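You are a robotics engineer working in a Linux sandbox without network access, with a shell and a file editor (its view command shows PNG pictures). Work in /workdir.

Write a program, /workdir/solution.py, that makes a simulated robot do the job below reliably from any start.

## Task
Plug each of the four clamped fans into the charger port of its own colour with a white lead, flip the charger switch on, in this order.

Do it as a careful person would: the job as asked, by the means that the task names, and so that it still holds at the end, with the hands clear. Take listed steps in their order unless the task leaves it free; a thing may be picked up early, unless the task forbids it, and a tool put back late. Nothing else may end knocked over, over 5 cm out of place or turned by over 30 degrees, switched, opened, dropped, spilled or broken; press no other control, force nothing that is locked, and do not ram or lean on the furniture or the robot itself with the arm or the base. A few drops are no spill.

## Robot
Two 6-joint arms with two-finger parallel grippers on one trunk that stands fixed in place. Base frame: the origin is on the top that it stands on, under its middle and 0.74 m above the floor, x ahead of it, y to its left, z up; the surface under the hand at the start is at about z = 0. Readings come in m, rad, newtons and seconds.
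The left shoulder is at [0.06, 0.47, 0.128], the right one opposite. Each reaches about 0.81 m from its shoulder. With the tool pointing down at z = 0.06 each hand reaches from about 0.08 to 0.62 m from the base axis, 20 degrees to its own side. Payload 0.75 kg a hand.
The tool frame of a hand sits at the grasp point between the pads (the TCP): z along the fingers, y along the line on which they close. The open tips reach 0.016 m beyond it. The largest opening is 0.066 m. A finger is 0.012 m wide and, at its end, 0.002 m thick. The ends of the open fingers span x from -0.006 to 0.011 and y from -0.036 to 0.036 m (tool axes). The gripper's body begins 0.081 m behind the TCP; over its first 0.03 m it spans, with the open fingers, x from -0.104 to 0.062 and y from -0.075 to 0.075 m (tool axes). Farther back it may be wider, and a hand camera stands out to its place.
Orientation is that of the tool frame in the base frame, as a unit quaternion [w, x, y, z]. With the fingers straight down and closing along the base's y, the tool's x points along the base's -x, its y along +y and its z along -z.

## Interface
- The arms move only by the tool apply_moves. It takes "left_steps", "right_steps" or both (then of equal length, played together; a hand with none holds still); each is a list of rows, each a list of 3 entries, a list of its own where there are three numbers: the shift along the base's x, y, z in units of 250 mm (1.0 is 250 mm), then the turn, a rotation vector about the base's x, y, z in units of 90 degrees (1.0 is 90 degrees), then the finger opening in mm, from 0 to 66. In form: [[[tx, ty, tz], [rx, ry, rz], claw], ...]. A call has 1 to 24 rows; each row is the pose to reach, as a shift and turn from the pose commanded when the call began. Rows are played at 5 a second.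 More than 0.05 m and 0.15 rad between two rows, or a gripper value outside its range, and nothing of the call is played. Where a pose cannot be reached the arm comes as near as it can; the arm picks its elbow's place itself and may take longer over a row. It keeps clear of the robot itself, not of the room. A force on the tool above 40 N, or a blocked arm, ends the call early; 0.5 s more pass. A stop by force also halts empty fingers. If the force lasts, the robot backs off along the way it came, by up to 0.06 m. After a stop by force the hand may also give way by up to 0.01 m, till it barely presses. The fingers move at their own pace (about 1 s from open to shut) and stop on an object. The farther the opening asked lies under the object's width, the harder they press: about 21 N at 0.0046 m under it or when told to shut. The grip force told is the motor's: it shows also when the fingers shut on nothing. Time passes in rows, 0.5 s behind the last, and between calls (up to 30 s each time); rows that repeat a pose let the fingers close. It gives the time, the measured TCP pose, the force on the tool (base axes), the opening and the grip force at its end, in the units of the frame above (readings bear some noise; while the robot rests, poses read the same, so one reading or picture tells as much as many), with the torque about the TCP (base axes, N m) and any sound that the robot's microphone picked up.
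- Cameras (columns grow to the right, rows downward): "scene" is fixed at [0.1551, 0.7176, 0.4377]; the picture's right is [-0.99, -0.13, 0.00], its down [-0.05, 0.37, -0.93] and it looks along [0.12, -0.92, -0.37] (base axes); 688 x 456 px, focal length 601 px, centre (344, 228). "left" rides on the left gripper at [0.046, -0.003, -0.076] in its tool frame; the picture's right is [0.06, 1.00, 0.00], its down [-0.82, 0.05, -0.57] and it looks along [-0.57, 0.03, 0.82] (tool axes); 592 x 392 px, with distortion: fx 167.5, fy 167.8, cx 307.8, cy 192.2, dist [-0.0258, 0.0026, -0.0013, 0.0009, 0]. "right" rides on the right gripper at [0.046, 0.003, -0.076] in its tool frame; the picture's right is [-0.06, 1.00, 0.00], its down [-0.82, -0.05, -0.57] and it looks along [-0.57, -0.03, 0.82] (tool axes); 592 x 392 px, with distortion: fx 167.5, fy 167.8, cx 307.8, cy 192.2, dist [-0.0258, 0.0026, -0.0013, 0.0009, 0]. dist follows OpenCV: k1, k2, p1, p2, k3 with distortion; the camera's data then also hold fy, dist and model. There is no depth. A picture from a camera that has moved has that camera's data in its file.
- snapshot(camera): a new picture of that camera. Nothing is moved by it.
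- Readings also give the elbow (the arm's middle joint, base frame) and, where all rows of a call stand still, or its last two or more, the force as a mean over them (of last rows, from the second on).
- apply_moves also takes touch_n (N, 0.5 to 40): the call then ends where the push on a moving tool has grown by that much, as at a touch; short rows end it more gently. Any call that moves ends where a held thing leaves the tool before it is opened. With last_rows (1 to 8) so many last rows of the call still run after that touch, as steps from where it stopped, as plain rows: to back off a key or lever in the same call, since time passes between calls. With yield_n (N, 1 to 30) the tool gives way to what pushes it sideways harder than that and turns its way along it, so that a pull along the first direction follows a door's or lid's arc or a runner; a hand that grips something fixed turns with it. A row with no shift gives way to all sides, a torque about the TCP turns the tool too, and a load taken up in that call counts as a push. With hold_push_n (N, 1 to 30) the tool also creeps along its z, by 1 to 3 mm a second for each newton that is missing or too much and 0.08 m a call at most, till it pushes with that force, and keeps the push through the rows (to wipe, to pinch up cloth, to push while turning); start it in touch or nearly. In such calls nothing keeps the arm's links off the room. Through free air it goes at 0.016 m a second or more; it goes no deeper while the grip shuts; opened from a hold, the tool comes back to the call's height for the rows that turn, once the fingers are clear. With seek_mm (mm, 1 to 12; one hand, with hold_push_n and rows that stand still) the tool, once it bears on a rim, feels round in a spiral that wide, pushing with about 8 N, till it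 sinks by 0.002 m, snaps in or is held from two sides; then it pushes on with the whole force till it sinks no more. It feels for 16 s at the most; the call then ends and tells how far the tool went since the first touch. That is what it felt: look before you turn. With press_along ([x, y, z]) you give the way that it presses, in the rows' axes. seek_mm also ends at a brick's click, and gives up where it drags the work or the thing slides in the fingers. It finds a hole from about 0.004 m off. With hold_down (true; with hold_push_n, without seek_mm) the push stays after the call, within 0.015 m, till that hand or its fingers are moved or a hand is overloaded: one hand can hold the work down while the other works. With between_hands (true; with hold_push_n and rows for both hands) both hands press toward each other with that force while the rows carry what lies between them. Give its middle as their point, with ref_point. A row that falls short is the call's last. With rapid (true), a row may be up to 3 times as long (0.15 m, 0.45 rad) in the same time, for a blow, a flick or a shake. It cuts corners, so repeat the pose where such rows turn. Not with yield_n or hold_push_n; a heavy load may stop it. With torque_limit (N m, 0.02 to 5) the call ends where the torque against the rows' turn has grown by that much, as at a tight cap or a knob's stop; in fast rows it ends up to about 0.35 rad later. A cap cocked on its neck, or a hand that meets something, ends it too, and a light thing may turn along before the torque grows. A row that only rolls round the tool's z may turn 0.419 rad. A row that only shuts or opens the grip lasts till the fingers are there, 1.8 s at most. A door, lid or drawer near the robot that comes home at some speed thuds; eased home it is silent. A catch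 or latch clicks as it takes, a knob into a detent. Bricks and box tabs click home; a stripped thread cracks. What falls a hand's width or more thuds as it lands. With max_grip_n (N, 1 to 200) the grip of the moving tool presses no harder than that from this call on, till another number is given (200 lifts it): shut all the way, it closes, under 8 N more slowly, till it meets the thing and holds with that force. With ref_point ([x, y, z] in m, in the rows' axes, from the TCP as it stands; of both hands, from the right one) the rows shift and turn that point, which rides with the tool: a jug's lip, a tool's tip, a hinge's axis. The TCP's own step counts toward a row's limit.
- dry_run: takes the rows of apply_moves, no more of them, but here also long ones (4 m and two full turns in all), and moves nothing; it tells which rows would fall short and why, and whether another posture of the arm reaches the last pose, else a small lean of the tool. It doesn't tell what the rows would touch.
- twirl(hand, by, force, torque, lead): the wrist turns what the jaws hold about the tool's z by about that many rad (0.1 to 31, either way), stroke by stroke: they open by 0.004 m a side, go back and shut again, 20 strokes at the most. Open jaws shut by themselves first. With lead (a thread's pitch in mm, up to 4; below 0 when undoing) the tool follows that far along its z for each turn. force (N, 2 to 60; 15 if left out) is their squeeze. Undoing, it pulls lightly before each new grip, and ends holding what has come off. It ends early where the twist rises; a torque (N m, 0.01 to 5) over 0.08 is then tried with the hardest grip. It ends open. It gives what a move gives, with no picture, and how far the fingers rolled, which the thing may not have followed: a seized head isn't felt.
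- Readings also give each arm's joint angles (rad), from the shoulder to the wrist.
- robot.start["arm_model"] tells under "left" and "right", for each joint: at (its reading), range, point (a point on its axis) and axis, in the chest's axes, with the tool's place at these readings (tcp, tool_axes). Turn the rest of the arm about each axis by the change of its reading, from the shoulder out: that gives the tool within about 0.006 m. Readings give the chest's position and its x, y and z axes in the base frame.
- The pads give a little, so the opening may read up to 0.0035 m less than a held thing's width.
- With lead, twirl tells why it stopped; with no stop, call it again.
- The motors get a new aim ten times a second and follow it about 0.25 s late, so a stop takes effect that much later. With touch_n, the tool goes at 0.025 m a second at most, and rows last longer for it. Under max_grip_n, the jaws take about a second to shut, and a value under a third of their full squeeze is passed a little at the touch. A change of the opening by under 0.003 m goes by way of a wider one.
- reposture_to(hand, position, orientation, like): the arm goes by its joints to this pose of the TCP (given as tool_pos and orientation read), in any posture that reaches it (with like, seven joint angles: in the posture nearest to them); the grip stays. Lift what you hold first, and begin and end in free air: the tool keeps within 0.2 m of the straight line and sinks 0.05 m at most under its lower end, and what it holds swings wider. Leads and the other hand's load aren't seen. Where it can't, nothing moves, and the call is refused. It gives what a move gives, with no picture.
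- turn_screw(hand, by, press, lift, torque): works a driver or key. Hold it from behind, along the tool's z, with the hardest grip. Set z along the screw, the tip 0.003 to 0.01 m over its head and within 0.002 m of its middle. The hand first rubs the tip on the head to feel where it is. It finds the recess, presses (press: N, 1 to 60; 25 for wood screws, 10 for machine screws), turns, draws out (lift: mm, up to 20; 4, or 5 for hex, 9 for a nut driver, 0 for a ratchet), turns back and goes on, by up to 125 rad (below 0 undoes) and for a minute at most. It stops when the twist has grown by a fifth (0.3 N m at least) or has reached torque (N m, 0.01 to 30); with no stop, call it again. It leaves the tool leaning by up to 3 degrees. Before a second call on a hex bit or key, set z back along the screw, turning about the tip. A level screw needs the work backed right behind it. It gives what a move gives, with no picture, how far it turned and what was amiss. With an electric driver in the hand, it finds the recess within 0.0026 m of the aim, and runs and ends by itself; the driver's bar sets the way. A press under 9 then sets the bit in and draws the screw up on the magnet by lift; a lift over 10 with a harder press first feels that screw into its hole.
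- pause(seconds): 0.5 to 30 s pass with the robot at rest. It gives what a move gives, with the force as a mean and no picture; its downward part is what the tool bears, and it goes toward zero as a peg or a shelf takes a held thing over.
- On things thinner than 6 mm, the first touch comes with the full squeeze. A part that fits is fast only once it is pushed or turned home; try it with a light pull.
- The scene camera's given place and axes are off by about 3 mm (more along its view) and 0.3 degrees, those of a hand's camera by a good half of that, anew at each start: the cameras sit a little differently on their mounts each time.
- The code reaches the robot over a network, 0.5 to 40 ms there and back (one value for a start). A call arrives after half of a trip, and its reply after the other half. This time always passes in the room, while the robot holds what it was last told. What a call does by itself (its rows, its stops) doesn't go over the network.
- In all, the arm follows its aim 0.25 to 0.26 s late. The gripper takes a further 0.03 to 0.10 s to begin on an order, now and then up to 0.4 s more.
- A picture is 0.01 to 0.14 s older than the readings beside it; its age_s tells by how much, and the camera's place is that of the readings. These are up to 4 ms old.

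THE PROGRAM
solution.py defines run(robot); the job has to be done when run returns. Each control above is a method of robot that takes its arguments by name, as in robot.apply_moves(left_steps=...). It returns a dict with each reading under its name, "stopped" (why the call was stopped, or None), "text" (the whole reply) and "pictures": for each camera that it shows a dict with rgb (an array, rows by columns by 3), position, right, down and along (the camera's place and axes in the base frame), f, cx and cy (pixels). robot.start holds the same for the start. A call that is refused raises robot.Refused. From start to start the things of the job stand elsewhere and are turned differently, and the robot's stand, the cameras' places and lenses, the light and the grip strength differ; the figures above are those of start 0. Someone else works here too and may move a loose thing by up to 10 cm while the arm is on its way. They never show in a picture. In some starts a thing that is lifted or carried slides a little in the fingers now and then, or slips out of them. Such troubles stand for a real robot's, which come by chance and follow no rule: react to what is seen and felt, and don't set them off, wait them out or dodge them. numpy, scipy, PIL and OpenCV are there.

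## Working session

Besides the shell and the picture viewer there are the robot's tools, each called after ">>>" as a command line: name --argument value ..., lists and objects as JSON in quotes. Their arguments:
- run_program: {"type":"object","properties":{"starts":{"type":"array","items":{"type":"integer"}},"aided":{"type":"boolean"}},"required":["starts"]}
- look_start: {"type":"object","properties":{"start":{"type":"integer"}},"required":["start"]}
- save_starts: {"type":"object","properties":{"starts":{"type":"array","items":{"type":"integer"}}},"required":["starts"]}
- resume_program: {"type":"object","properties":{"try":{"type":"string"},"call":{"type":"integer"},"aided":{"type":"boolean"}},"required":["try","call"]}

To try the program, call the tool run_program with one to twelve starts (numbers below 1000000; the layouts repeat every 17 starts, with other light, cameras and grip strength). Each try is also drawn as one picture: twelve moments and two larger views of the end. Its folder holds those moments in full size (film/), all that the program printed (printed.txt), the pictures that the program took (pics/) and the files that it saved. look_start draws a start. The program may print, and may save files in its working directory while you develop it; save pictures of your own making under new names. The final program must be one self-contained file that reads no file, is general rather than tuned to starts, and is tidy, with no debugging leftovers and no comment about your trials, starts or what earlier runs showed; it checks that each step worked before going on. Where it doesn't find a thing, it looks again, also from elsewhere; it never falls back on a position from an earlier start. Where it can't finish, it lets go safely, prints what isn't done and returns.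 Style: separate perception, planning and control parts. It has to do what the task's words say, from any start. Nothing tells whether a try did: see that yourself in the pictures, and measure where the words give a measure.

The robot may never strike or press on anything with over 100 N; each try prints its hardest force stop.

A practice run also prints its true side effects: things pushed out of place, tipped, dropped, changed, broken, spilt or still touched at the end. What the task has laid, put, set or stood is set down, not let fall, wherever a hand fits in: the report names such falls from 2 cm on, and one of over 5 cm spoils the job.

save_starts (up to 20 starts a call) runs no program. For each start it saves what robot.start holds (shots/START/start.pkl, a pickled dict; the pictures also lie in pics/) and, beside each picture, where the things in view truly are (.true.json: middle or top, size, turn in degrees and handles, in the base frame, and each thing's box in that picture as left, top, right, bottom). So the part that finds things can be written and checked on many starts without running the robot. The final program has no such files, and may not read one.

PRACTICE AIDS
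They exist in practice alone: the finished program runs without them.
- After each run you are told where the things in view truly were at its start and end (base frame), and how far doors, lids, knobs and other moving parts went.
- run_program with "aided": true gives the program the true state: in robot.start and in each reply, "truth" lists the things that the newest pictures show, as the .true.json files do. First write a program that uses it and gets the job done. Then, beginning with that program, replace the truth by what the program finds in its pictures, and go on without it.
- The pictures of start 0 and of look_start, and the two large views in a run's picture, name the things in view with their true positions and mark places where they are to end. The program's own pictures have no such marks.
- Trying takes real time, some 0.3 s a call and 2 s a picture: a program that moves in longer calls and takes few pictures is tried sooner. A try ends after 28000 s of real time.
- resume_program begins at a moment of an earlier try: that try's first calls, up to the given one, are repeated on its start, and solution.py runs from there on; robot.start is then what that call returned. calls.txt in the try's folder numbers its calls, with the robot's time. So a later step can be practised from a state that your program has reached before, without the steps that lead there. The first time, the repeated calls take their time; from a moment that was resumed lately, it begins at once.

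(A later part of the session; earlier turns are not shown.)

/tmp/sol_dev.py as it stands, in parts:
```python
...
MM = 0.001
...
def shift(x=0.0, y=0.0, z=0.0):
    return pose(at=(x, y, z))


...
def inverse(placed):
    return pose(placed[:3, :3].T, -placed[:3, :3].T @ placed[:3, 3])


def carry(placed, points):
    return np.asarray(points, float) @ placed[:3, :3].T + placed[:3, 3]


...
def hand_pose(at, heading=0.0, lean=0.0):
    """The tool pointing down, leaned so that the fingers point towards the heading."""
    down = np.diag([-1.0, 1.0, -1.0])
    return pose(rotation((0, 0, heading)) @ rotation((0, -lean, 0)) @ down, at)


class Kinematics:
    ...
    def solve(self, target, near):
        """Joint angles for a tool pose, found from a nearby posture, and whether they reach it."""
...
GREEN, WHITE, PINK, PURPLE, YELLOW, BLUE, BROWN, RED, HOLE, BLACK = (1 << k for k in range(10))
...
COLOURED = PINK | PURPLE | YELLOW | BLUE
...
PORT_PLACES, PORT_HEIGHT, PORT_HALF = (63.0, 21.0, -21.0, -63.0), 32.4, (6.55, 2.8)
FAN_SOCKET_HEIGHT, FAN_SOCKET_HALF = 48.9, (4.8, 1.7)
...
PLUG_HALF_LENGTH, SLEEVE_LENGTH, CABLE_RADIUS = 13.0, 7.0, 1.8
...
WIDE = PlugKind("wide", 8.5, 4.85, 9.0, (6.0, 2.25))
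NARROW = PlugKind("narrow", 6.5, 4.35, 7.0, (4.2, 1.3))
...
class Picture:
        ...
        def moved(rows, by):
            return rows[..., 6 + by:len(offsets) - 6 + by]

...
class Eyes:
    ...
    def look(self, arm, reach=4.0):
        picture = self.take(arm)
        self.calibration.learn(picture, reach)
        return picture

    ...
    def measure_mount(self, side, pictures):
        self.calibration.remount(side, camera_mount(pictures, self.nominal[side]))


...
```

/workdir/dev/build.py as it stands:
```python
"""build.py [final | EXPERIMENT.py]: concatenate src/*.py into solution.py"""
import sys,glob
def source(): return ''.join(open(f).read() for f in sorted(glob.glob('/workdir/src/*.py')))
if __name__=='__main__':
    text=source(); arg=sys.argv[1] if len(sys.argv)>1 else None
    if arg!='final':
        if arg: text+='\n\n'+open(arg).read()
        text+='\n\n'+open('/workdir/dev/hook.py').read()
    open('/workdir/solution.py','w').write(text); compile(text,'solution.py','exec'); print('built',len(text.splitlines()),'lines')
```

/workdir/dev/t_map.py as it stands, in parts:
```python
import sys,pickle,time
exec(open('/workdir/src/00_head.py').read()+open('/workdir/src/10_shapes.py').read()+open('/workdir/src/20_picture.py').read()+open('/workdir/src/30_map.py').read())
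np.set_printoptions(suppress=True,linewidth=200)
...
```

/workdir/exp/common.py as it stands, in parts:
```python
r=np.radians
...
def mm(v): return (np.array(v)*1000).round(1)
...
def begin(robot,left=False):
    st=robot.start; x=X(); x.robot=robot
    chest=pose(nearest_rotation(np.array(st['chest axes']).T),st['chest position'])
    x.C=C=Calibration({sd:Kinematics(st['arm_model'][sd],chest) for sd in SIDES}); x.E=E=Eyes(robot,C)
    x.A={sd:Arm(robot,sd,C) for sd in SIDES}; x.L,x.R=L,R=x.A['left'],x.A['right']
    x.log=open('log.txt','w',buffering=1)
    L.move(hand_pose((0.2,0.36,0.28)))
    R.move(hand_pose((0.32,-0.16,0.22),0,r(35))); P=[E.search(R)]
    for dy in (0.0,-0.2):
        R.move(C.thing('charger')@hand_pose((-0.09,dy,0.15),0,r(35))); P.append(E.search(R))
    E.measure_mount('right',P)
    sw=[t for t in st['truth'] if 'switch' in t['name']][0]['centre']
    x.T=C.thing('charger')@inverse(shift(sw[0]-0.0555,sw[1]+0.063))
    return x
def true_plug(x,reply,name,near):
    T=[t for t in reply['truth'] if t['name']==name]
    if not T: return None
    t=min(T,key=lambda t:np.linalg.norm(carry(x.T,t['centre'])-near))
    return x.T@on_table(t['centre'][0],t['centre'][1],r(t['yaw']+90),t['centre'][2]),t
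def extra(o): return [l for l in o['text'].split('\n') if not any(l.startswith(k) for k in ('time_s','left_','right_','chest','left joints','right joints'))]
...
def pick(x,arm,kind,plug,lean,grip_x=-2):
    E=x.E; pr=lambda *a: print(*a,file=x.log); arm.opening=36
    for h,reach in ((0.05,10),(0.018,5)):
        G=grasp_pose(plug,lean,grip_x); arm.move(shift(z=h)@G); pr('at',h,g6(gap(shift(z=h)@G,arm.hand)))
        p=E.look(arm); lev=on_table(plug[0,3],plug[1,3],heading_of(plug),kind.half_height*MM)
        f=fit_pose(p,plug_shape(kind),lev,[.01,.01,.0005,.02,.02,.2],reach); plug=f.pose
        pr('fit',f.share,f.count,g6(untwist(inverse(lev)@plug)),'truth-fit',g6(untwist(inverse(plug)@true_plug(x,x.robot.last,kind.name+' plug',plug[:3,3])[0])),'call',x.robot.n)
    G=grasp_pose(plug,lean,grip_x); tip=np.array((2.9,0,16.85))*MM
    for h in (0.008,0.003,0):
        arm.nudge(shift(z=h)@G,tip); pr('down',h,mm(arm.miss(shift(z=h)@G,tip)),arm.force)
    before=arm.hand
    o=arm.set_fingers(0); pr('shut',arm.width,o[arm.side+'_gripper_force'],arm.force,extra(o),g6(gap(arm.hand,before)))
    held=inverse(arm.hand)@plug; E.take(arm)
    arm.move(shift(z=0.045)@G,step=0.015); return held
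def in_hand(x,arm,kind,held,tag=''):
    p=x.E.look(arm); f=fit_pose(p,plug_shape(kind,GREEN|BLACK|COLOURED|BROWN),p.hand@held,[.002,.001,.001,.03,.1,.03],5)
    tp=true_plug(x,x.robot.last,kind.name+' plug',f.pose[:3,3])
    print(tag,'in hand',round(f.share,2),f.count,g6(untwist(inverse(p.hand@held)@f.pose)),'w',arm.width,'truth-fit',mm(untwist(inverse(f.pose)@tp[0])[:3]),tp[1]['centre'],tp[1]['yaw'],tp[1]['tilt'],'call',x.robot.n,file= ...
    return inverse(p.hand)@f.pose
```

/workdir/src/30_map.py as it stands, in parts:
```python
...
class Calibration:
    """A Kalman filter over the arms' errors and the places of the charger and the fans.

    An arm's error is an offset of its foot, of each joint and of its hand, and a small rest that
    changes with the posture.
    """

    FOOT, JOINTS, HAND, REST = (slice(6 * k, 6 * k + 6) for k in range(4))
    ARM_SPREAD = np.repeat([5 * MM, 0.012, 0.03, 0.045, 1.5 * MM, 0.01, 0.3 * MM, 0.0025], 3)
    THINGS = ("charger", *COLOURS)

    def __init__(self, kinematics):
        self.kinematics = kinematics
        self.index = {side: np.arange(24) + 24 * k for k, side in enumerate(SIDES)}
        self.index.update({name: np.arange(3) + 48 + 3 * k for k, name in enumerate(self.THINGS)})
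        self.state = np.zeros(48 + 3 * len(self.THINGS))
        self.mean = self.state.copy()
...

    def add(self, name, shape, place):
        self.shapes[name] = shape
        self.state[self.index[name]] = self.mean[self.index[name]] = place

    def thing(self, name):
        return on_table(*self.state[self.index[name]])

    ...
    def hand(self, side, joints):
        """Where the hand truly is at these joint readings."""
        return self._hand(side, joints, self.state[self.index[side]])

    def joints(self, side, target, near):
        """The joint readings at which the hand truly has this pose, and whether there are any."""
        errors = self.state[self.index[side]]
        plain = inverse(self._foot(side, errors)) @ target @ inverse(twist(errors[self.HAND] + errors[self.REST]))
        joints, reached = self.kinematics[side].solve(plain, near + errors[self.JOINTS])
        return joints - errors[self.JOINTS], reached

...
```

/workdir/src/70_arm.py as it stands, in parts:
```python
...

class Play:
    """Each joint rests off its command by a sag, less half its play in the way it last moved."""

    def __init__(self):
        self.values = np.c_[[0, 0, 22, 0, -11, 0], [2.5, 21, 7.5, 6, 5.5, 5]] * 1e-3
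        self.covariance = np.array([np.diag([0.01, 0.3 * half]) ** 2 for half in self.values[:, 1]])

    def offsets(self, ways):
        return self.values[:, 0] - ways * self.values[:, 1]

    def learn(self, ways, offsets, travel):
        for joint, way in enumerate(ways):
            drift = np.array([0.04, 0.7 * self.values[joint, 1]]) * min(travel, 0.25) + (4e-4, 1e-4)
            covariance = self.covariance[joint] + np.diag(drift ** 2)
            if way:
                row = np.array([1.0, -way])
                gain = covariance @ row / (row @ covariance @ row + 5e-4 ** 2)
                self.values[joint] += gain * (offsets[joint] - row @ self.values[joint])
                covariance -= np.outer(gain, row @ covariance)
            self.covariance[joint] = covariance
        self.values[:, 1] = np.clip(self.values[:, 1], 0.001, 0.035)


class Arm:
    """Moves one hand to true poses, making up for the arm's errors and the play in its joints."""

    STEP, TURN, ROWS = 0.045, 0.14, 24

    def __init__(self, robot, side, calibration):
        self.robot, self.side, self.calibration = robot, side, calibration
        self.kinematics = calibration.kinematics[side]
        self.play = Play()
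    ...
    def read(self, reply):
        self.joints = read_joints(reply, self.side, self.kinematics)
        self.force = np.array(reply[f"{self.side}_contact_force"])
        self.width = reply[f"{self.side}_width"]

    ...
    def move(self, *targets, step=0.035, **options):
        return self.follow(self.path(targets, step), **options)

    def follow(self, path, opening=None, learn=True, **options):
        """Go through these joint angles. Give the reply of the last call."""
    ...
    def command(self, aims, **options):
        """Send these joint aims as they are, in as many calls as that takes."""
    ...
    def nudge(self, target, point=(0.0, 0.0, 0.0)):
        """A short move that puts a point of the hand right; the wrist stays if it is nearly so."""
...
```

```bash
cd /workdir; python3 - <<'E'
s=open('src/30_map.py').read()
s=s.replace("np.repeat([5 * MM, 0.012,","np.repeat([8 * MM, 0.012,")
s=s.replace('''    def add(self, name, shape, place):''','''    def anchor(self):
        """Take the charger's place as exact, so that all that is measured later refers to it."""
        index = self.index["charger"]
        shared = self.covariance[:, index]
        self.covariance = self.covariance - shared @ np.linalg.solve(shared[index] + 1e-10 * np.eye(3), shared.T)

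    def add(self, name, shape, place):''')
open('src/30_map.py','w').write(s)
s=open('src/70_arm.py').read()
a=s.index('class Play'); b=s.index('class Arm')
s=s[:a]+'''class Play:
    """Each joint rests off its command by a sag, less half its play in the way it last moved."""

    HALF = np.array([2.2, 17.0, 9.0, 3.5, 4.5, 3.0]) * 1e-3

    def __init__(self):
        self.values = np.c_[[0, 0, 0.02, 0, -0.01, 0], self.HALF]
        self.covariance = np.array([np.diag([0.01, 0.2 * half]) ** 2 for half in self.HALF])

    def offsets(self, ways):
        return self.values[:, 0] - ways * self.values[:, 1]

    def learn(self, ways, offsets, travel):
        for joint, way in enumerate(ways):
            drift = np.array([0.1 * travel + 0.001, 0.12 * self.HALF[joint] * min(travel / 0.2, 1.0)])
            covariance = self.covariance[joint] + np.diag(drift ** 2)
            if way:
                row = np.array([1.0, -way])
                gain = covariance @ row / (row @ covariance @ row + 6e-4 ** 2)
                self.values[joint] += gain * (offsets[joint] - row @ self.values[joint])
                covariance -= np.outer(gain, row @ covariance)
            covariance[1, 1] = min(covariance[1, 1], (0.2 * self.HALF[joint]) ** 2)
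            self.covariance[joint] = covariance
        self.values[:, 1] = np.clip(self.values[:, 1], 0.6 * self.HALF, 1.5 * self.HALF)


'''+s[b:]
s=s.replace('''            covariance[1, 1] = min(covariance[1, 1], (0.2 * self.HALF[joint]) ** 2)
''','')
open('src/70_arm.py','w').write(s)
s=open('exp/common.py').read()
s=s.replace("E.measure_mount('right',P)","E.measure_mount('right',P); C.anchor()")
s=s.replace("GREEN|BLACK|COLOURED|BROWN),p.hand@held,[.002,.001,.001,.03,.1,.03]","GREEN|BLACK|COLOURED|BROWN|WHITE),p.hand@held,[.0015,.001,.0007,.02,.025,.03]")
s=s.replace("arm.opening=36","arm.opening=2*kind.half_width+10")
open('exp/common.py','w').write(s)
E
cat exp/common.py > exp/e2.py; cat >> exp/e2.py <<'E'
def run(robot):
    x=begin(robot); R=x.R; C=x.C; pr=lambda *a: print(*a,file=x.log)
    import os; k=int(os.getcwd().split('start')[-1])//17
    kind,near=((NARROW,(0.35,-0.391,0)),(WIDE,(0.384,-0.154,0)))[k%2]
    def socket(): return C.thing('blue')@shift(z=FAN_SOCKET_HEIGHT*MM) if kind is NARROW else C.thing('charger')@shift(y=-0.063,z=PORT_HEIGHT*MM)
    R.move(hand_pose((near[0],near[1]+0.02,0.15))); x.E.look(R)
    plug=true_plug(x,robot.last,kind.name+' plug',np.array(near))[0]
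    held0=pick(x,R,kind,plug,r(12)); held=in_hand(x,R,kind,held0,'lifted')
    def at(d,y=0,z=0): return socket()@shift(-(PLUG_HALF_LENGTH+kind.blade)*MM+d*MM,y*MM,z*MM)@inverse(held)
    R.move(shift(z=0.02)@at(-35))
    for oy,oz in ([(0,0),(1.2,0),(0,1.2),(0,-1.2),(-2,0),(0,2.2),(0,-2.2)] if k<2 else [(0,0),(2,0),(0,2),(0,-2),(-2,-2),(3,3)]):
        pr('--- offset',oy,oz)
        R.move(at(-28,oy,oz)); R.move(at(-16,oy,oz),step=0.006); held=in_hand(x,R,kind,held0,'front'); held0=held
        tip=carry(held,((PLUG_HALF_LENGTH+kind.blade)*MM,0,0)); where=lambda: mm(carry(inverse(socket())@R.hand,tip))
        out=[]
        for d in (-10,-6,-3.5,-1.5):
            R.nudge(at(d,oy,oz),tip); out.append(where().tolist())
            if d==-6: x.E.look(R)
        pr(out,R.force)
        if k<2:
            q=R.joints.copy(); dq=C.joints('right',at(8),q)[0]-C.joints('right',at(-2),q)[0]; aim=R.aim.copy(); ways=np.sign(dq)
            for n in (3,6,9,12,15):
                o=R.follow([q+dq*n/10],learn=False); pr(' push',n,where(),R.force,extra(o))
        else:
            o=R.command([R.aim]*5,hold_push_n=15,seek_mm=4,press_along=socket()[:3,0].tolist()); pr(' seek',where(),R.force,extra(o),o['time_s'])
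        in_hand(x,R,kind,held,'pushed')
        for n in (3,3,4):
            o=R.follow([C.joints('right',shift(x=-n*MM)@R.hand,R.joints)[0]],learn=False); pr(' pull',where(),R.force,extra(o))
    pr((R.play.values.T*1000).round(1))
E
python3 dev/build.py exp/e2.py
```

```text
built 966 lines
```

>>> run_program --starts '[0,17,34,51]' --aided true

```text
start 0: the program ran to its end; ended at 146 s after 140 calls; force stops 0; side effects: ch lead3 c is still touched; picture: runs/009_start0/film.png
truly, at the start (base frame, m): charging lead middle [0.244, 0.113, 0.002]; wide plug middle [0.351, 0.098, 0.005], turned -74.0 degrees; narrow plug middle [0.325, 0.184, 0.005], turned -74.0 degrees; charging lead middle [0.21, -0.088, 0.002]; wide plug middle [0.304, -0.143, 0.005], turned -96.0 degrees; narrow plug middle [0.312, -0.053, 0.005], turned -96.0 degrees; charging lead middle [0.313, -0.236, 0.002]; wide plug middle [0.384, -0.154, 0.005], turned -65.0 degrees; narrow plug middle [0.421, -0.236, 0.005], turned -65.0 degrees; charging lead middle [0.243, -0.387, 0.002]; wide plug middle [0.317, -0.307, 0.005], turned -67.0 degrees; narrow plug middle [0.35, -0.391, 0.005], turned -67.0 degrees; charger switch middle [0.503, -0.143, 0.064], turned to -0.0 degrees (shut 0.0, open 24.0); control board middle [0.263, 0.345, 0.032], turned -90.0 degrees; blue key middle [0.353, 0.35, 0.006], turned -90.0 degrees
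truly, at the end (base frame, m): charging lead middle [0.244, 0.113, 0.002]; wide plug middle [0.351, 0.098, 0.005], turned -74.0 degrees; narrow plug middle [0.325, 0.184, 0.005], turned -74.0 degrees; charging lead middle [0.21, -0.088, 0.002]; wide plug middle [0.304, -0.143, 0.005], turned -96.0 degrees; narrow plug middle [0.312, -0.053, 0.005], turned -96.0 degrees; charging lead middle [0.313, -0.236, 0.002]; wide plug middle [0.384, -0.154, 0.005], turned -65.0 degrees; narrow plug middle [0.421, -0.236, 0.005], turned -65.0 degrees; charging lead middle [0.302, -0.367, 0.014]; wide plug middle [0.32, -0.301, 0.005], turned -66.0 degrees; narrow plug middle [0.431, -0.335, 0.047], turned -88.0 degrees; charger switch middle [0.503, -0.143, 0.064], turned to -0.0 degrees (shut 0.0, open 24.0); control board middle [0.263, 0.345, 0.032], turned -90.0 degrees; orange cell middle [0.263, 0.435, 0.014], turned -90.0 degrees; orange cell middle [0.263, 0.48, 0.014], turned -90.0 degrees
truly, parts that move: charger switch turns from 0 (shut) to 24 (open) degrees: -0 at the start, -0 to -0 on the way, -0 at the end
calls 140 real s 180 cpu 12

start 17: the program ran to its end; ended at 145 s after 140 calls; force stops 0; side effects: ch lead2 a is still touched; picture: runs/009_start17/film.png
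truly, at the start (base frame, m): charging lead middle [0.244, 0.113, 0.002]; wide plug middle [0.351, 0.098, 0.005], turned -74.0 degrees; narrow plug middle [0.325, 0.184, 0.005], turned -74.0 degrees; charging lead middle [0.21, -0.088, 0.002]; wide plug middle [0.303, -0.143, 0.005], turned -96.0 degrees; narrow plug middle [0.312, -0.053, 0.005], turned -96.0 degrees; charging lead middle [0.313, -0.236, 0.002]; wide plug middle [0.384, -0.154, 0.005], turned -65.0 degrees; narrow plug middle [0.421, -0.236, 0.005], turned -65.0 degrees; charging lead middle [0.242, -0.387, 0.002]; wide plug middle [0.317, -0.307, 0.005], turned -67.0 degrees; narrow plug middle [0.35, -0.391, 0.005], turned -67.0 degrees; charger switch middle [0.503, -0.143, 0.064], turned to -0.0 degrees (shut 0.0, open 24.0); control board middle [0.263, 0.345, 0.032], turned -90.0 degrees; blue key middle [0.353, 0.35, 0.006], turned -90.0 degrees; corner cap middle [0.41, 0.385, 0.006], turned -90.0 degrees
truly, at the end (base frame, m): charging lead middle [0.244, 0.113, 0.002]; wide plug middle [0.351, 0.098, 0.005], turned -74.0 degrees; narrow plug middle [0.325, 0.184, 0.005], turned -74.0 degrees; charging lead middle [0.21, -0.088, 0.002]; wide plug middle [0.303, -0.143, 0.005], turned -96.0 degrees; narrow plug middle [0.312, -0.053, 0.005], turned -96.0 degrees; charging lead middle [0.331, -0.19, 0.01]; wide plug middle [0.435, -0.143, 0.032], turned -89.0 degrees; narrow plug middle [0.421, -0.233, 0.005], turned -85.0 degrees; charging lead middle [0.242, -0.387, 0.002]; wide plug middle [0.317, -0.307, 0.005], turned -67.0 degrees; narrow plug middle [0.35, -0.391, 0.005], turned -67.0 degrees; charger switch middle [0.503, -0.143, 0.064], turned to -0.0 degrees (shut 0.0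, open 24.0); control board middle [0.263, 0.345, 0.032], turned -90.0 degrees; orange cell middle [0.263, 0.435, 0.014], turned -90.0 degrees; orange cell middle [0.263, 0.48, 0.014], turned -90.0 degrees
truly, parts that move: charger switch turns from 0 (shut) to 24 (open) degrees: -0 at the start, -0 to -0 on the way, -0 at the end
calls 140 real s 181 cpu 14

start 34: the program ran to its end; ended at 142 s after 99 calls; force stops 0; side effects: ch lead3 c is still touched; picture: runs/009_start34/film.png
truly, at the start (base frame, m): charging lead middle [0.244, 0.113, 0.002]; wide plug middle [0.351, 0.098, 0.005], turned -74.0 degrees; narrow plug middle [0.325, 0.184, 0.005], turned -74.0 degrees; charging lead middle [0.21, -0.088, 0.002]; wide plug middle [0.304, -0.143, 0.005], turned -96.0 degrees; narrow plug middle [0.312, -0.053, 0.005], turned -96.0 degrees; charging lead middle [0.313, -0.236, 0.002]; wide plug middle [0.384, -0.154, 0.005], turned -65.0 degrees; narrow plug middle [0.421, -0.236, 0.005], turned -65.0 degrees; charging lead middle [0.243, -0.387, 0.002]; wide plug middle [0.317, -0.307, 0.005], turned -67.0 degrees; narrow plug middle [0.35, -0.391, 0.005], turned -67.0 degrees; charger switch middle [0.503, -0.143, 0.064], turned to -0.0 degrees (shut 0.0, open 24.0); blue key middle [0.353, 0.35, 0.006], turned -90.0 degrees; control board middle [0.263, 0.345, 0.032], turned -90.0 degrees; corner cap middle [0.41, 0.385, 0.006], turned -90.0 degrees
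truly, at the end (base frame, m): charging lead middle [0.244, 0.113, 0.002]; wide plug middle [0.351, 0.098, 0.005], turned -74.0 degrees; narrow plug middle [0.325, 0.184, 0.005], turned -74.0 degrees; charging lead middle [0.21, -0.088, 0.002]; wide plug middle [0.304, -0.143, 0.005], turned -96.0 degrees; narrow plug middle [0.312, -0.053, 0.005], turned -96.0 degrees; charging lead middle [0.313, -0.236, 0.002]; wide plug middle [0.384, -0.154, 0.005], turned -65.0 degrees; narrow plug middle [0.421, -0.236, 0.005], turned -65.0 degrees; charging lead middle [0.308, -0.37, 0.031]; wide plug middle [0.322, -0.299, 0.005], turned -60.0 degrees; narrow plug middle [0.429, -0.332, 0.062], turned -90.0 degrees; charger switch middle [0.503, -0.143, 0.064], turned to -0.0 degrees (shut 0.0, open 24.0); control board middle [0.263, 0.345, 0.032], turned -90.0 degrees; orange cell middle [0.263, 0.435, 0.014], turned -90.0 degrees; orange cell middle [0.263, 0.48, 0.014], turned -90.0 degrees
truly, parts that move: charger switch turns from 0 (shut) to 24 (open) degrees: -0 at the start, -0 to -0 on the way, -0 at the end
calls 99 real s 177 cpu 12

start 51: the program ran to its end; ended at 162 s after 99 calls; force stops 0; side effects: ch lead2 a is still touched; picture: runs/009_start51/film.png
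truly, at the start (base frame, m): charging lead middle [0.244, 0.113, 0.002]; wide plug middle [0.351, 0.098, 0.005], turned -74.0 degrees; narrow plug middle [0.325, 0.184, 0.005], turned -74.0 degrees; charging lead middle [0.21, -0.088, 0.002]; wide plug middle [0.303, -0.143, 0.005], turned -96.0 degrees; narrow plug middle [0.312, -0.053, 0.005], turned -96.0 degrees; charging lead middle [0.313, -0.236, 0.002]; wide plug middle [0.384, -0.154, 0.005], turned -65.0 degrees; narrow plug middle [0.421, -0.236, 0.005], turned -65.0 degrees; charging lead middle [0.242, -0.387, 0.002]; wide plug middle [0.317, -0.307, 0.005], turned -67.0 degrees; narrow plug middle [0.35, -0.391, 0.005], turned -67.0 degrees; charger switch middle [0.503, -0.143, 0.064], turned to -0.0 degrees (shut 0.0, open 24.0); blue key middle [0.353, 0.35, 0.006], turned -90.0 degrees; control board middle [0.263, 0.345, 0.032], turned -90.0 degrees; corner cap middle [0.41, 0.385, 0.006], turned -90.0 degrees
truly, at the end (base frame, m): charging lead middle [0.244, 0.113, 0.002]; wide plug middle [0.351, 0.098, 0.005], turned -74.0 degrees; narrow plug middle [0.325, 0.184, 0.005], turned -74.0 degrees; charging lead middle [0.21, -0.088, 0.002]; wide plug middle [0.303, -0.143, 0.005], turned -96.0 degrees; narrow plug middle [0.312, -0.053, 0.005], turned -96.0 degrees; charging lead middle [0.328, -0.188, 0.022]; wide plug middle [0.427, -0.144, 0.059], turned -87.0 degrees; narrow plug middle [0.422, -0.232, 0.005], turned -88.0 degrees; charging lead middle [0.242, -0.387, 0.002]; wide plug middle [0.317, -0.307, 0.005], turned -67.0 degrees; narrow plug middle [0.35, -0.391, 0.005], turned -67.0 degrees; charger switch middle [0.503, -0.143, 0.064], turned to -0.0 degrees (shut 0.0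, open 24.0); control board middle [0.263, 0.345, 0.032], turned -90.0 degrees; orange cell middle [0.263, 0.435, 0.014], turned -90.0 degrees; orange cell middle [0.263, 0.48, 0.014], turned -90.0 degrees
truly, parts that move: charger switch turns from 0 (shut) to 24 (open) degrees: -0 at the start, -0 to -0 on the way, -0 at the end
calls 99 real s 181 cpu 10
```

```bash
cd /workdir; for s in 0 17; do echo == $s; cat runs/009_start$s/log.txt | cut -c1-200; done
```

```text
== 0
at 0.05 [ 1.5  1.2  0.3 -0.2 -0.5 -0.1]
fit 0.7916666666666666 38 [ 4.7  0.7  0.   0.   0.  -0.3] truth-fit [-4.7 -0.7  0.6 -0.  -0.   0.3] call 11
at 0.018 [ 1.1  0.8 -0.8 -0.1 -0.  -0.3]
fit 0.7368421052631579 42 [-0.3  0.   0.1 -0.   0.  -0.1] truth-fit [-4.4 -0.7  0.6  0.  -0.   0.4] call 13
down 0.008 [ 0.  -1.7  0.3] [1.3 0.4 4.1]
down 0.003 [-0.1 -0.1  0.1] [1.5 1.1 4. ]
down 0 [-2.2 -0.3 -0.5] [-6.2 -1.7 -0.2]
shut 0.012 21.1 [-6.  -2.5  1.1] [] [ 0.4  0.1  0.1  0.   0.1 -0.1]
lifted in hand 0.9 57 [ 1.1 -0.7 -0.9  0.   1.6 -0.2] w 0.012 truth-fit [-5.3  0.1  1.7] [0.349, -0.39, 0.051] -68.0 90 call 20
--- offset 0 0
front in hand 0.87 55 [ 1.  -0.7 -0.9  0.   1.5 -0.5] w 0.012 truth-fit [-4.4 -0.2  0.9] [0.406, -0.336, 0.049] -90.0 92 call 24
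[[-9.5, -0.5, 0.2], [-7.2, 0.8, -0.7], [-4.2, 0.1, -0.1], [-2.0, 0.5, -0.6]] [-5.6 -2.8 -0.3]
 push 3 [ 1.7  0.9 -0.9] [-7.2 -2.1 -1.3] []
 push 6 [ 4.6 -0.2 -0.9] [-8.7 -2.7 -0.8] []
 push 9 [ 6.5  0.7 -0.7] [-10.4  -2.8   0.3] []
 push 12 [ 8.2  0.7 -1.1] [-14.6  -4.    2.2] []
 push 15 [11.   0.4 -1. ] [-14.4  -2.8   3.6] ['heard: snap']
pushed in hand 0.78 49 [ 0.2 -0.  -0.3 -0.1  0.2  0. ] w 0.012 truth-fit [-3.9 -0.2  1.4] [0.434, -0.335, 0.049] -90.0 91 call 35
 pull [11.   0.4 -1.1] [10.3  3.2 -2.5] []
 pull [11.   0.4 -1.1] [10.1  3.4 -2.1] []
 pull [11.   0.4 -1.1] [12.3  3.7 -2.4] []
--- offset 1.2 0
front in hand 0.9 55 [ 0.3 -0.  -0.4 -0.1  0.3 -0. ] w 0.012 truth-fit [-3.9 -0.1  0.7] [0.407, -0.333, 0.049] -90.0 91 call 41
[[-11.3, 1.5, 0.1], [-5.2, 1.2, -0.3], [-2.8, 1.0, 0.1], [-2.1, 1.2, -0.4]] [-6.4 -2.6 -0.5]
 push 3 [-0.5  1.8 -0.9] [-6.6 -2.8 -2.2] []
 push 6 [ 4.5  2.7 -0.5] [-5.2 -1.8 -0.9] []
 push 9 [ 5.9  2.5 -1. ] [-10.1  -1.7  -1.5] []
 push 12 [ 5.9  2.7 -2.4] [-12.7  -3.1   1.4] []
 push 15 [ 6.1  3.3 -3. ] [-20.   -6.    2.3] []
pushed in hand 0.79 48 [ 0.2 -0.  -0.3 -0.1  0.2  0.1] w 0.012 truth-fit [-4.2 -0.   1.4] [0.429, -0.332, 0.047] -89.0 91 call 52
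 pull [ 2.1  2.6 -4.9] [ 7.4  2.2 -1. ] []
 pull [-2.4  2.5 -6.4] [ 8.   2.1 -2. ] []
 pull [-7.5  2.3 -7.1] [ 7.8  3.2 -1.7] []
--- offset 0 1.2
front in hand 0.89 54 [ 0.1  0.  -0.2 -0.1 -0.1  0.1] w 0.012 truth-fit [-4.6  0.3  1.4] [0.406, -0.333, 0.051] -90.0 92 call 58
[[-10.6, -0.3, 0.7], [-5.8, 0.8, 1.4], [-3.1, -0.4, 0.7], [-2.6, -0.5, 0.9]] [-4.8 -2.2  0.6]
 push 3 [-0.2 -0.2  1.1] [-6.7 -2.6  0.2] []
 push 6 [ 3.  -0.4  1.8] [-7.1 -3.   0.1] []
 push 9 [5.7 0.1 1.3] [-7.4 -3.2 -0.9] []
 push 12 [ 6.6  0.2 -0.7] [-10.9  -2.9  -0.5] []
 push 15 [ 8.   0.8 -0.5] [-13.5  -3.4   1.6] []
pushed in hand 0.75 46 [ 0.6  0.  -0.2 -0.   0.3  0.1] w 0.012 truth-fit [-4.6 -0.4  1.8] [0.431, -0.335, 0.05] -89.0 88 call 69
 pull [ 7.   0.4 -0.7] [ 9.1  3.  -1.1] []
 pull [ 4.2  0.7 -0.8] [ 6.9  3.4 -0.6] []
 pull [-0.4  1.5 -1.9] [ 7.4  3.2 -1.4] []
--- offset 0 -1.2
front in hand 0.88 53 [ 0.7 -0.  -0.8  0.   2.7 -0.1] w 0.012 truth-fit [-5.1 -0.1  1.9] [0.406, -0.335, 0.049] -90.0 89 call 75
[[-9.9, 0.4, -2.0], [-3.9, -0.1, 0.4], [-2.3, -0.5, -0.9], [-2.0, -0.6, -1.2]] [-4.5 -2.8  1.2]
 push 3 [ 1.3 -0.1 -2.3] [-7.2 -2.6 -0.6] []
 push 6 [ 3.8 -0.9 -2.9] [-6.7 -2.8 -1. ] []
 push 9 [ 6.3 -0.9 -2.3] [-8.7 -3.4 -0.7] []
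 push 12 [ 7.7 -0.4 -2.3] [-11.9  -2.4   0.7] []
 push 15 [ 9.2 -0.5 -2.3] [-13.8  -2.8   2.2] []
pushed in hand 0.81 48 [-0.2  0.  -0.2  0.1  0.8  0. ] w 0.012 truth-fit [-4.6  0.1  1.7] [0.431, -0.335, 0.048] -90.0 93 call 86
 pull [ 6.7 -0.8 -2.6] [ 7.9  3.3 -0.3] []
 pull [ 4.  -1.4 -3.8] [ 6.9  1.9 -1.1] []
 pull [-0.3 -1.3 -5.6] [ 8.5  1.9 -1.5] []
--- offset -2 0
front in hand 0.89 54 [-0.2  0.   0.1  0.1 -0.5 -0.1] w 0.012 truth-fit [-5.3  0.3  1.8] [0.405, -0.336, 0.05] -90.0 93 call 92
[[-10.7, -1.2, -0.8], [-5.1, -2.1, 0.5], [-3.3, -1.8, 0.1], [-2.1, -2.4, 0.7]] [-6.4 -2.8 -1. ]
 push 3 [ 0.2 -1.8 -0.3] [-7.7 -2.3 -1.1] []
 push 6 [ 3.  -2.7 -0.3] [-6.2 -2.5  0.1] []
 push 9 [ 6.8 -2.9 -0.2] [-8.3 -2.7 -0.4] []
 push 12 [ 6.9 -2.1 -0.9] [-14.4  -4.4   2.1] []
 push 15 [ 8.8 -0.9 -2.2] [-14.4  -2.6   2.3] []
pushed in hand 0.84 51 [-0.5 -0.  -0.5  0.1  0.9  0.2] w 0.012 truth-fit [-4.2  0.7  1.7] [0.431, -0.335, 0.048] -90.0 93 call 103
 pull [ 8.1 -1.  -2.4] [10.7  2.3 -1.5] []
 pull [ 5.5 -0.8 -2.3] [ 8.9  2.3 -0.4] []
 pull [ 0.4 -0.3 -3.8] [ 8.1  2.7 -0.8] []
--- offset 0 2.2
front in hand 0.93 57 [-0.5 -0.   0.   0.1 -1.2  0.2] w 0.012 truth-fit [-4.5  0.4  1.8] [0.406, -0.334, 0.052] -89.0 94 call 109
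[[-10.4, 0.1, 2.4], [-7.1, -0.5, 2.0], [-2.8, 1.2, 1.9], [-0.7, -1.2, 2.4]] [-5.2 -0.7  1. ]
 push 3 [-0.6 -1.4  1.2] [-6.8 -3.  -1.4] []
 push 6 [ 2.6 -1.4  1.4] [-6.9 -2.9 -1.5] []
 push 9 [ 5.9 -1.4  1.4] [-8.2 -2.5  0.2] []
 push 12 [ 5.9 -0.7 -0.1] [-11.5  -3.5   0.6] []
 push 15 [ 8.1 -0.3 -0.8] [-14.6  -3.6   0.7] []
pushed in hand 0.74 45 [ 0.9  0.  -0.1 -0.   0.3  0.1] w 0.012 truth-fit [-4.9  0.3  1.7] [0.431, -0.335, 0.05] -90.0 88 call 120
 pull [ 2.7 -1.2 -2.6] [ 7.   2.6 -1.2] []
 pull [-4.  -1.7 -4.1] [ 7.5  2.9 -1.7] []
 pull [-10.   -2.1  -5.2] [ 8.2  2.5 -2.3] []
--- offset 0 -2.2
front in hand 0.73 43 [ 1.   0.  -0.5  0.   1.8  0.2] w 0.012 truth-fit [-5.7  0.   2.6] [0.406, -0.335, 0.049] -90.0 88 call 126
[[-9.9, 0.4, -3.0], [-5.6, -0.4, -2.1], [-3.4, -0.4, -1.5], [-2.1, 0.1, -2.6]] [-5.9 -2.9  0.5]
 push 3 [ 1.4 -0.8 -2.5] [-6.2 -3.1  0.3] []
 push 6 [ 4.1 -0.9 -3.4] [-6.2 -2.8  0.5] []
 push 9 [ 7.5 -0.3 -2.8] [-9.6 -2.7  0.5] []
 push 12 [ 8.5 -0.  -2.7] [-12.8  -4.1   3.2] []
 push 15 [ 9.9  0.4 -2.9] [-16.5  -3.4   2.6] []
pushed in hand 0.81 48 [-0.8 -0.  -0.5 -0.1  1.2 -0.1] w 0.012 truth-fit [-4.9  0.   2.7] [0.431, -0.335, 0.048] -89.0 95 call 137
 pull [ 9.8  0.4 -3.1] [11.2  3.6 -1.2] []
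 pull [ 9.8  0.5 -3.1] [11.3  3.2 -2.5] []
 pull [ 9.1  0.5 -2.7] [11.7  4.  -2.3] []
[[ -4.8  -7.6  18.6  17.1  -2.2 -14.4]
 [  2.8  15.5   8.4   4.3   2.7   4.5]]
== 17
at 0.05 [ 0.1  0.3  2.3  0.1 -0.5 -0. ]
fit 0.7627118644067796 45 [-1.4  0.7 -0.   0.   0.1 -0. ] truth-fit [ 1.4 -0.7  0.2 -0.  -0.1  0. ] call 11
at 0.018 [ 0.8 -1.5 -0.4 -0.3  0.1  0.2]
fit 0.6865671641791045 46 [-0.1 -0.   0.2 -0.   0.1 -0.2] truth-fit [ 1.5 -0.7 -0.   0.  -0.1  0.2] call 13
down 0.008 [-0.5  0.7  0.1] [0.7 1.6 3.6]
down 0.003 [-1.3 -0.7 -1.2] [-4.3 -5.   1.3]
down 0 [ 1.2 -1.  -0.5] [1.9 1.9 2.9]
shut 0.0159 32.8 [-1.7 -1.4  3.7] [] [ 0.  -0.2 -0.9  0.   0.1 -0.1]
lifted in hand 0.84 61 [ 0.8  1.1 -0.2 -0.1  0.  -0.6] w 0.0159 truth-fit [ 1.6 -0.2  0.7] [0.383, -0.152, 0.05] -66.0 90 call 20
--- offset 0 0
front in hand 0.89 66 [ 0.9  1.1 -0.3 -0.1 -0.2 -0.2] w 0.0159 truth-fit [ 1.6 -0.4  0.6] [0.409, -0.145, 0.031] -90.0 90 call 24
[[-8.4, -1.0, 0.5], [-5.7, 1.0, -0.8], [-4.1, -0.6, -0.8], [-2.7, 0.5, 0.8]] [-7.5 -6.1  0.4]
 push 3 [0.3 0.8 0.9] [-6.9 -6.9 -0.9] []
 push 6 [1.  1.5 0.6] [-10.7  -7.7   8.3] []
 push 9 [2.4 0.6 0.7] [-13.8 -10.6   3.4] []
 push 12 [5.2 0.7 0.9] [-18.1 -14.5   3.3] []
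 push 15 [6.9 0.6 0.6] [-12.   -7.4   2.8] []
pushed in hand 0.85 61 [ 0.1 -0.  -0.4 -0.1  0.8  0.2] w 0.0159 truth-fit [ 1.8 -0.8  0.8] [0.434, -0.143, 0.034] -90.0 88 call 35
 pull [7.3 0.  0.5] [11.7  8.8 -4.5] []
 pull [7.2 0.  0.4] [11.4 10.3 -2.7] []
 pull [ 7.1 -0.1  0.3] [12.5  9.7 -1.7] []
--- offset 1.2 0
front in hand 0.86 62 [ 0.1 -0.  -0.4 -0.1  0.6  0.2] w 0.0158 truth-fit [ 0.9 -0.1  0.8] [0.408, -0.143, 0.032] -90.0 88 call 41
[[-12.7, -0.2, 0.3], [-5.9, 2.2, -0.4], [-3.0, 0.3, -0.3], [-1.7, 0.5, 0.2]] [-6.6 -6.4 -0.3]
 push 3 [0.4 0.5 0. ] [-7.  -7.1 -0.5] []
 push 6 [ 1.1  1.1 -0.2] [-11.5  -8.9   1. ] []
 push 9 [ 2.9  0.8 -0.2] [-12.3  -9.    3.4] []
 push 12 [5.  0.7 0. ] [-18.2 -12.8   4.1] []
 push 15 [ 9.4  0.5 -0.3] [-19.5 -12.8   4.1] ['heard: snap']
pushed in hand 0.71 51 [ 0.   0.   0.  -0.  -0.2 -0. ] w 0.0158 truth-fit [ 1.3 -0.5  1. ] [0.436, -0.143, 0.034] -90.0 88 call 52
 pull [ 9.3  0.1 -0.4] [12.4 10.  -2.6] []
 pull [ 9.   0.1 -0.2] [10.8  7.9 -2.2] []
 pull [ 8.9  0.  -0.2] [13.3 10.  -2.8] []
--- offset 0 1.2
front in hand 0.82 59 [ 0.1  0.  -0.1 -0.   0.   0. ] w 0.0158 truth-fit [1.6 0.3 1. ] [0.409, -0.142, 0.035] -90.0 88 call 58
[[-9.1, -0.7, -0.6], [-6.4, -0.7, 0.9], [-3.1, -0.4, 0.6], [-1.4, -0.2, 1.2]] [-6.8 -5.7  0.1]
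 push 3 [ 0.3 -0.1  0.9] [-7.4 -7.1  0.2] []
 push 6 [1.8 0.4 1.1] [-8.6 -7.8 -0.4] []
 push 9 [4.4 0.3 0.9] [-14.6 -12.6   2.5] []
 push 12 [5.4 0.5 1.2] [-18.3 -11.3   2.5] []
 push 15 [8.2 0.4 0.9] [-15.9 -11.3   2.2] ['heard: snap']
pushed in hand 0.76 55 [ 0.   0.  -0.2  0.1  0.6 -0.1] w 0.0158 truth-fit [ 1.4 -0.5  0.4] [0.435, -0.143, 0.034] -89.0 86 call 69
 pull [ 8.4 -0.4  0.6] [14.1 11.3 -4. ] []
 pull [ 8.4 -0.4  0.6] [12.  11.2 -4.7] []
 pull [ 8.4 -0.5  0.7] [13.4  9.5 -3.2] []
--- offset 0 -1.2
front in hand 0.89 64 [ 0.   0.  -0.3  0.1  1.3  0. ] w 0.0158 truth-fit [ 1.1 -0.2  0.4] [0.408, -0.142, 0.031] -90.0 86 call 75
[[-10.1, -1.5, -3.0], [-7.2, 0.4, 0.2], [-3.4, -0.5, -1.2], [-0.3, -0.3, -1.1]] [-7.  -6.2 -0.3]
 push 3 [ 1.4 -1.  -1.7] [-7.3 -7.7  0.6] []
 push 6 [ 2.5  0.4 -1. ] [-10.1  -7.3   2.8] []
 push 9 [ 4.   0.3 -0.8] [-13.8  -9.2   2.8] []
 push 12 [ 5.2  0.4 -1. ] [-16.1 -10.7   3.5] []
 push 15 [ 9.5  0.3 -1.1] [-18.  -12.6   5.3] ['heard: snap']
pushed in hand 0.78 56 [ 0.  -0.   0.2 -0.  -0.5  0.1] w 0.0158 truth-fit [ 1.1 -0.3  1. ] [0.436, -0.143, 0.033] -89.0 91 call 86
 pull [ 9.3  0.1 -1.3] [ 9.2  5.7 -3. ] []
 pull [ 9.3  0.  -1.3] [ 8.6  5.8 -4. ] []
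 pull [ 9.3 -0.  -1.2] [ 8.1  4.6 -4. ] []
--- offset -2 0
front in hand 0.83 60 [-0.   0.   0.4  0.1 -1.2  0.1] w 0.0158 truth-fit [ 1.5 -0.7  0.2] [0.41, -0.147, 0.034] -90.0 90 call 92
[[-10.9, -1.4, -1.7], [-5.9, -2.8, -0.0], [-3.7, -1.9, 1.0], [-1.1, -1.1, 0.8]] [-7.1 -7.1 -0.4]
 push 3 [ 0.9 -0.6  0.1] [-8.4 -7.3 -1.2] []
 push 6 [ 2.5 -0.1  0.2] [-10.1  -6.2  -0.2] []
 push 9 [3.5 0.3 0.2] [-11.6  -8.8   1.3] []
 push 12 [ 4.7  0.4 -0. ] [-16.8 -10.6   3.1] []
 push 15 [ 9.6  0.4 -0. ] [-17.6 -11.6   4.1] ['heard: snap']
pushed in hand 0.82 59 [-0.1 -0.  -0.1 -0.1  0.5  0. ] w 0.0158 truth-fit [ 1.3 -0.4  0.2] [0.436, -0.143, 0.033] -90.0 88 call 103
 pull [ 9.6 -0.  -0.2] [12.3  9.6 -3.2] []
 pull [ 9.5  0.  -0.2] [10.9  9.3 -3.3] []
 pull [ 9.5 -0.  -0.1] [12.4  9.  -3.8] []
--- offset 0 2.2
front in hand 0.86 62 [-0.1 -0.  -0.1 -0.1  0.1 -0.1] w 0.0158 truth-fit [ 0.9 -0.4  1.1] [0.411, -0.144, 0.034] -90.0 89 call 109
[[-10.7, -2.6, 1.2], [-6.5, 0.9, 2.2], [-4.7, -0.5, 1.2], [-1.9, 0.3, 2.2]] [-7.2 -5.6  0. ]
 push 3 [0.7 2.1 2.3] [-7.9 -7.3 -0.6] []
 push 6 [0.9 2.9 1.4] [-11.2  -7.7   0.9] []
 push 9 [0.9 3.1 1.1] [-13.2  -8.4  -0.4] []
 push 12 [0.9 3.  0.7] [-19.8 -12.7   4.3] []
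 push 15 [ 1.   3.4 -0.1] [-21.1 -12.4   6.5] []
pushed in hand 0.89 64 [ 0.  -0.  -0.1 -0.1  0.2  0.2] w 0.0158 truth-fit [ 0.7 -0.6  0.5] [0.427, -0.14, 0.033] -90.0 88 call 120
 pull [-1.   4.2 -1.2] [ 6.7  6.  -1.9] []
 pull [-2.6  5.7 -1.4] [ 7.6  7.1 -1.1] []
 pull [-6.7  6.3 -2. ] [ 7.6  8.4 -1.3] []
--- offset 0 -2.2
front in hand 0.82 59 [-0.   0.   0.  -0.1 -0.  -0. ] w 0.0158 truth-fit [1.4 0.2 1. ] [0.41, -0.143, 0.032] -90.0 89 call 126
[[-9.8, -1.4, -2.5], [-6.8, -0.0, -2.7], [-3.3, -0.5, -2.6], [-1.4, 1.3, -2.5]] [-6.4 -6.6 -1.5]
 push 3 [ 0.1  0.6 -1.8] [-6.1 -6.  -0.4] []
 push 6 [ 1.4  0.9 -1.7] [-8.6 -7.5  1.6] []
 push 9 [ 2.1  1.2 -1.5] [-13.8 -10.5   3.5] []
 push 12 [ 4.8  0.8 -1.4] [-15.9 -12.8   6.9] []
 push 15 [ 9.4  0.7 -1.2] [-16.9 -12.5   7.4] ['heard: snap']
pushed in hand 0.72 52 [ 0.  -0.1  0.1  0.1 -0.5 -0.6] w 0.0159 truth-fit [ 1.3 -0.7  0.7] [0.436, -0.143, 0.032] -90.0 92 call 137
 pull [ 9.4 -0.1 -1.7] [14.8  9.9 -3.8] []
 pull [ 9.  -0.2 -1.6] [14.1 11.1 -4.3] []
 pull [ 8.3 -0.6 -1.6] [14.4 12.1 -4.8] []
[[ -0.8   7.6  18.9  -0.4 -13.6  -1.2]
 [  2.4  20.6   8.5   2.6   4.2   2.9]]
```

```bash
cd /workdir; for s in 34 51; do echo == $s; grep -v "^ pull" runs/009_start$s/log.txt | tail -n +10 | cut -c1-330 | grep -v "in hand"; done
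```

```text
== 34
--- offset 0 0
[[-10.0, 1.0, 0.1], [-6.5, 0.3, -0.5], [-5.4, -0.5, -1.1], [-1.8, 0.6, 0.5]] [-7.3 -2.9 -1.2]
 seek [11.8  0.8 -0.5] [-1.9 -1.4  1. ] ['the right tool went since the first touch: [0.0041, 0.0001, 0.0002]', 'heard: snap', 'stopped in row 5 (right hand): it sank and bears again, or is held from two sides; the commanded pose is now the measured one'] 39.0
--- offset 2 0
[[-10.9, 2.8, -0.9], [-5.7, 1.9, 0.1], [-5.0, 2.5, 0.1], [-0.6, 2.4, 0.3]] [-6.6 -3.  -0.8]
 seek [12.6  0.5 -2.3] [-0.7 -1.1 -1.1] ['the right tool went since the first touch: [0.0076, -0.0016, 0.0004]', 'heard: snap', 'stopped in row 5 (right hand): it sank and bears again, or is held from two sides; the commanded pose is now the measured one'] 64.0
--- offset 0 2
[[-11.4, -0.1, 1.5], [-6.1, 0.7, 1.3], [-3.9, 0.2, 3.0], [-1.4, -0.8, 1.6]] [-6.9 -3.3 -0.5]
 seek [13.2  0.6 -0.8] [-1.  -0.7 -1. ] ['the right tool went since the first touch: [0.0063, 0.0006, -0.0003]', 'heard: snap', 'stopped in row 5 (right hand): it sank and bears again, or is held from two sides; the commanded pose is now the measured one'] 79.0
--- offset 0 -2
[[-10.4, 1.2, -2.7], [-6.3, -1.7, -2.3], [-3.0, -0.7, -2.5], [-0.6, 0.3, -2.0]] [-6.8 -2.7 -0.5]
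 seek [12.   0.8 -1.3] [-0.8 -0.4  0.5] ['the right tool went since the first touch: [0.0045, -0.0003, 0.0003]', 'heard: snap', 'stopped in row 5 (right hand): it sank and bears again, or is held from two sides; the commanded pose is now the measured one'] 94.3
--- offset -2 -2
[[-10.3, -2.7, -2.5], [-5.5, -2.2, -1.5], [-3.4, -2.0, -2.1], [-2.3, -2.3, -2.1]] [-7.  -2.8 -0.9]
 seek [11.8  0.4 -2.2] [-2.4 -1.3  0.5] ['the right tool went since the first touch: [0.0061, 0.0012, 0.0009]', 'heard: snap', 'stopped in row 5 (right hand): it sank and bears again, or is held from two sides; the commanded pose is now the measured one'] 109.7
--- offset 3 3
[[-10.3, 2.9, 2.5], [-6.5, 2.6, 2.6], [-2.7, 4.3, 2.5], [-1.2, 3.8, 3.1]] [-6.5 -2.  -1.4]
 seek [6.5 3.4 1.9] [-16.7  -4.4  -3.4] ['the right tool went since the first touch: [0.0018, 0.0001, 0.0008]'] 138.5
[[ 1.6  7.3 -6.1  3.5  0.9  0.3]
 [ 2.1 17.6 10.2  3.6  5.   2.7]]
== 51
--- offset 0 0
[[-10.1, -0.9, -0.9], [-5.6, -0.1, 0.7], [-3.4, 1.5, -0.9], [-1.8, 0.9, -0.5]] [ 1.9  1.6 -4.1]
 seek [8.7 0.7 3. ] [-0.8 -1.7 -1.4] ['the right tool went since the first touch: [0.0066, -0.0002, -0.0004]', 'heard: snap', 'stopped in row 5 (right hand): it sank and bears again, or is held from two sides; the commanded pose is now the measured one'] 37.9
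--- offset 2 0
[[-11.7, 0.7, -1.4], [-6.5, 2.4, -0.4], [-2.6, 2.0, -0.1], [-1.4, 3.0, 0.0]] [-5.8 -6.8 -0.2]
 seek [1.2 3.6 0.9] [-17.8  -9.2  -3.1] ['the right tool went since the first touch: [0.0008, 0.0003, 0.0013]'] 66.9
--- offset 0 2
[[-9.5, 1.3, 3.3], [-5.8, 0.3, 2.0], [-3.1, 0.7, 2.2], [-1.3, 0.4, 2.3]] [-7.  -6.6 -1.1]
 seek [9.1 0.5 1.2] [0.4 0.3 0.6] ['the right tool went since the first touch: [0.0062, -0.0005, -0.0001]', 'heard: snap', 'stopped in row 5 (right hand): it sank and bears again, or is held from two sides; the commanded pose is now the measured one'] 81.7
--- offset 0 -2
[[-9.8, 1.1, -2.0], [-6.5, -1.2, -1.5], [-3.3, -0.2, -2.8], [-1.7, 0.9, -1.9]] [-7.6 -6.6  0.1]
 seek [ 9.5  0.4 -1.5] [-0.9 -0.2  0.9] ['the right tool went since the first touch: [0.0087, -0.0008, 0.0007]', 'heard: snap', 'stopped in row 5 (right hand): it sank and bears again, or is held from two sides; the commanded pose is now the measured one'] 100.1
--- offset -2 -2
[[-9.8, -2.5, -2.7], [-6.1, -2.0, -2.8], [-2.2, -1.6, -2.4], [-2.1, -1.4, -1.3]] [-1.2 -0.6 -4.7]
 seek [ 9. -0.  3.] [-1.2 -1.4 -2.1] ['the right tool went since the first touch: [0.0088, -0.0029, -0.0029]', 'heard: snap', 'stopped in row 5 (right hand): it sank and bears again, or is held from two sides; the commanded pose is now the measured one'] 129.3
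--- offset 3 3
[[-8.5, 2.3, 4.5], [-6.2, 2.5, 0.8], [-2.9, 3.5, 2.3], [-1.6, 2.8, 2.0]] [-4.4 -3.7 -0.3]
 seek [0.7 3.2 0.6] [-12.8  -5.9  -3. ] ['the right tool went since the first touch: [0.0005, -0.0003, -0.0013]'] 158.4
[[ 1.5 10.9 -8.1 -2.1 -0.8 -4.8]
 [ 1.8 20.5 11.3  2.4  4.7  3.5]]
```

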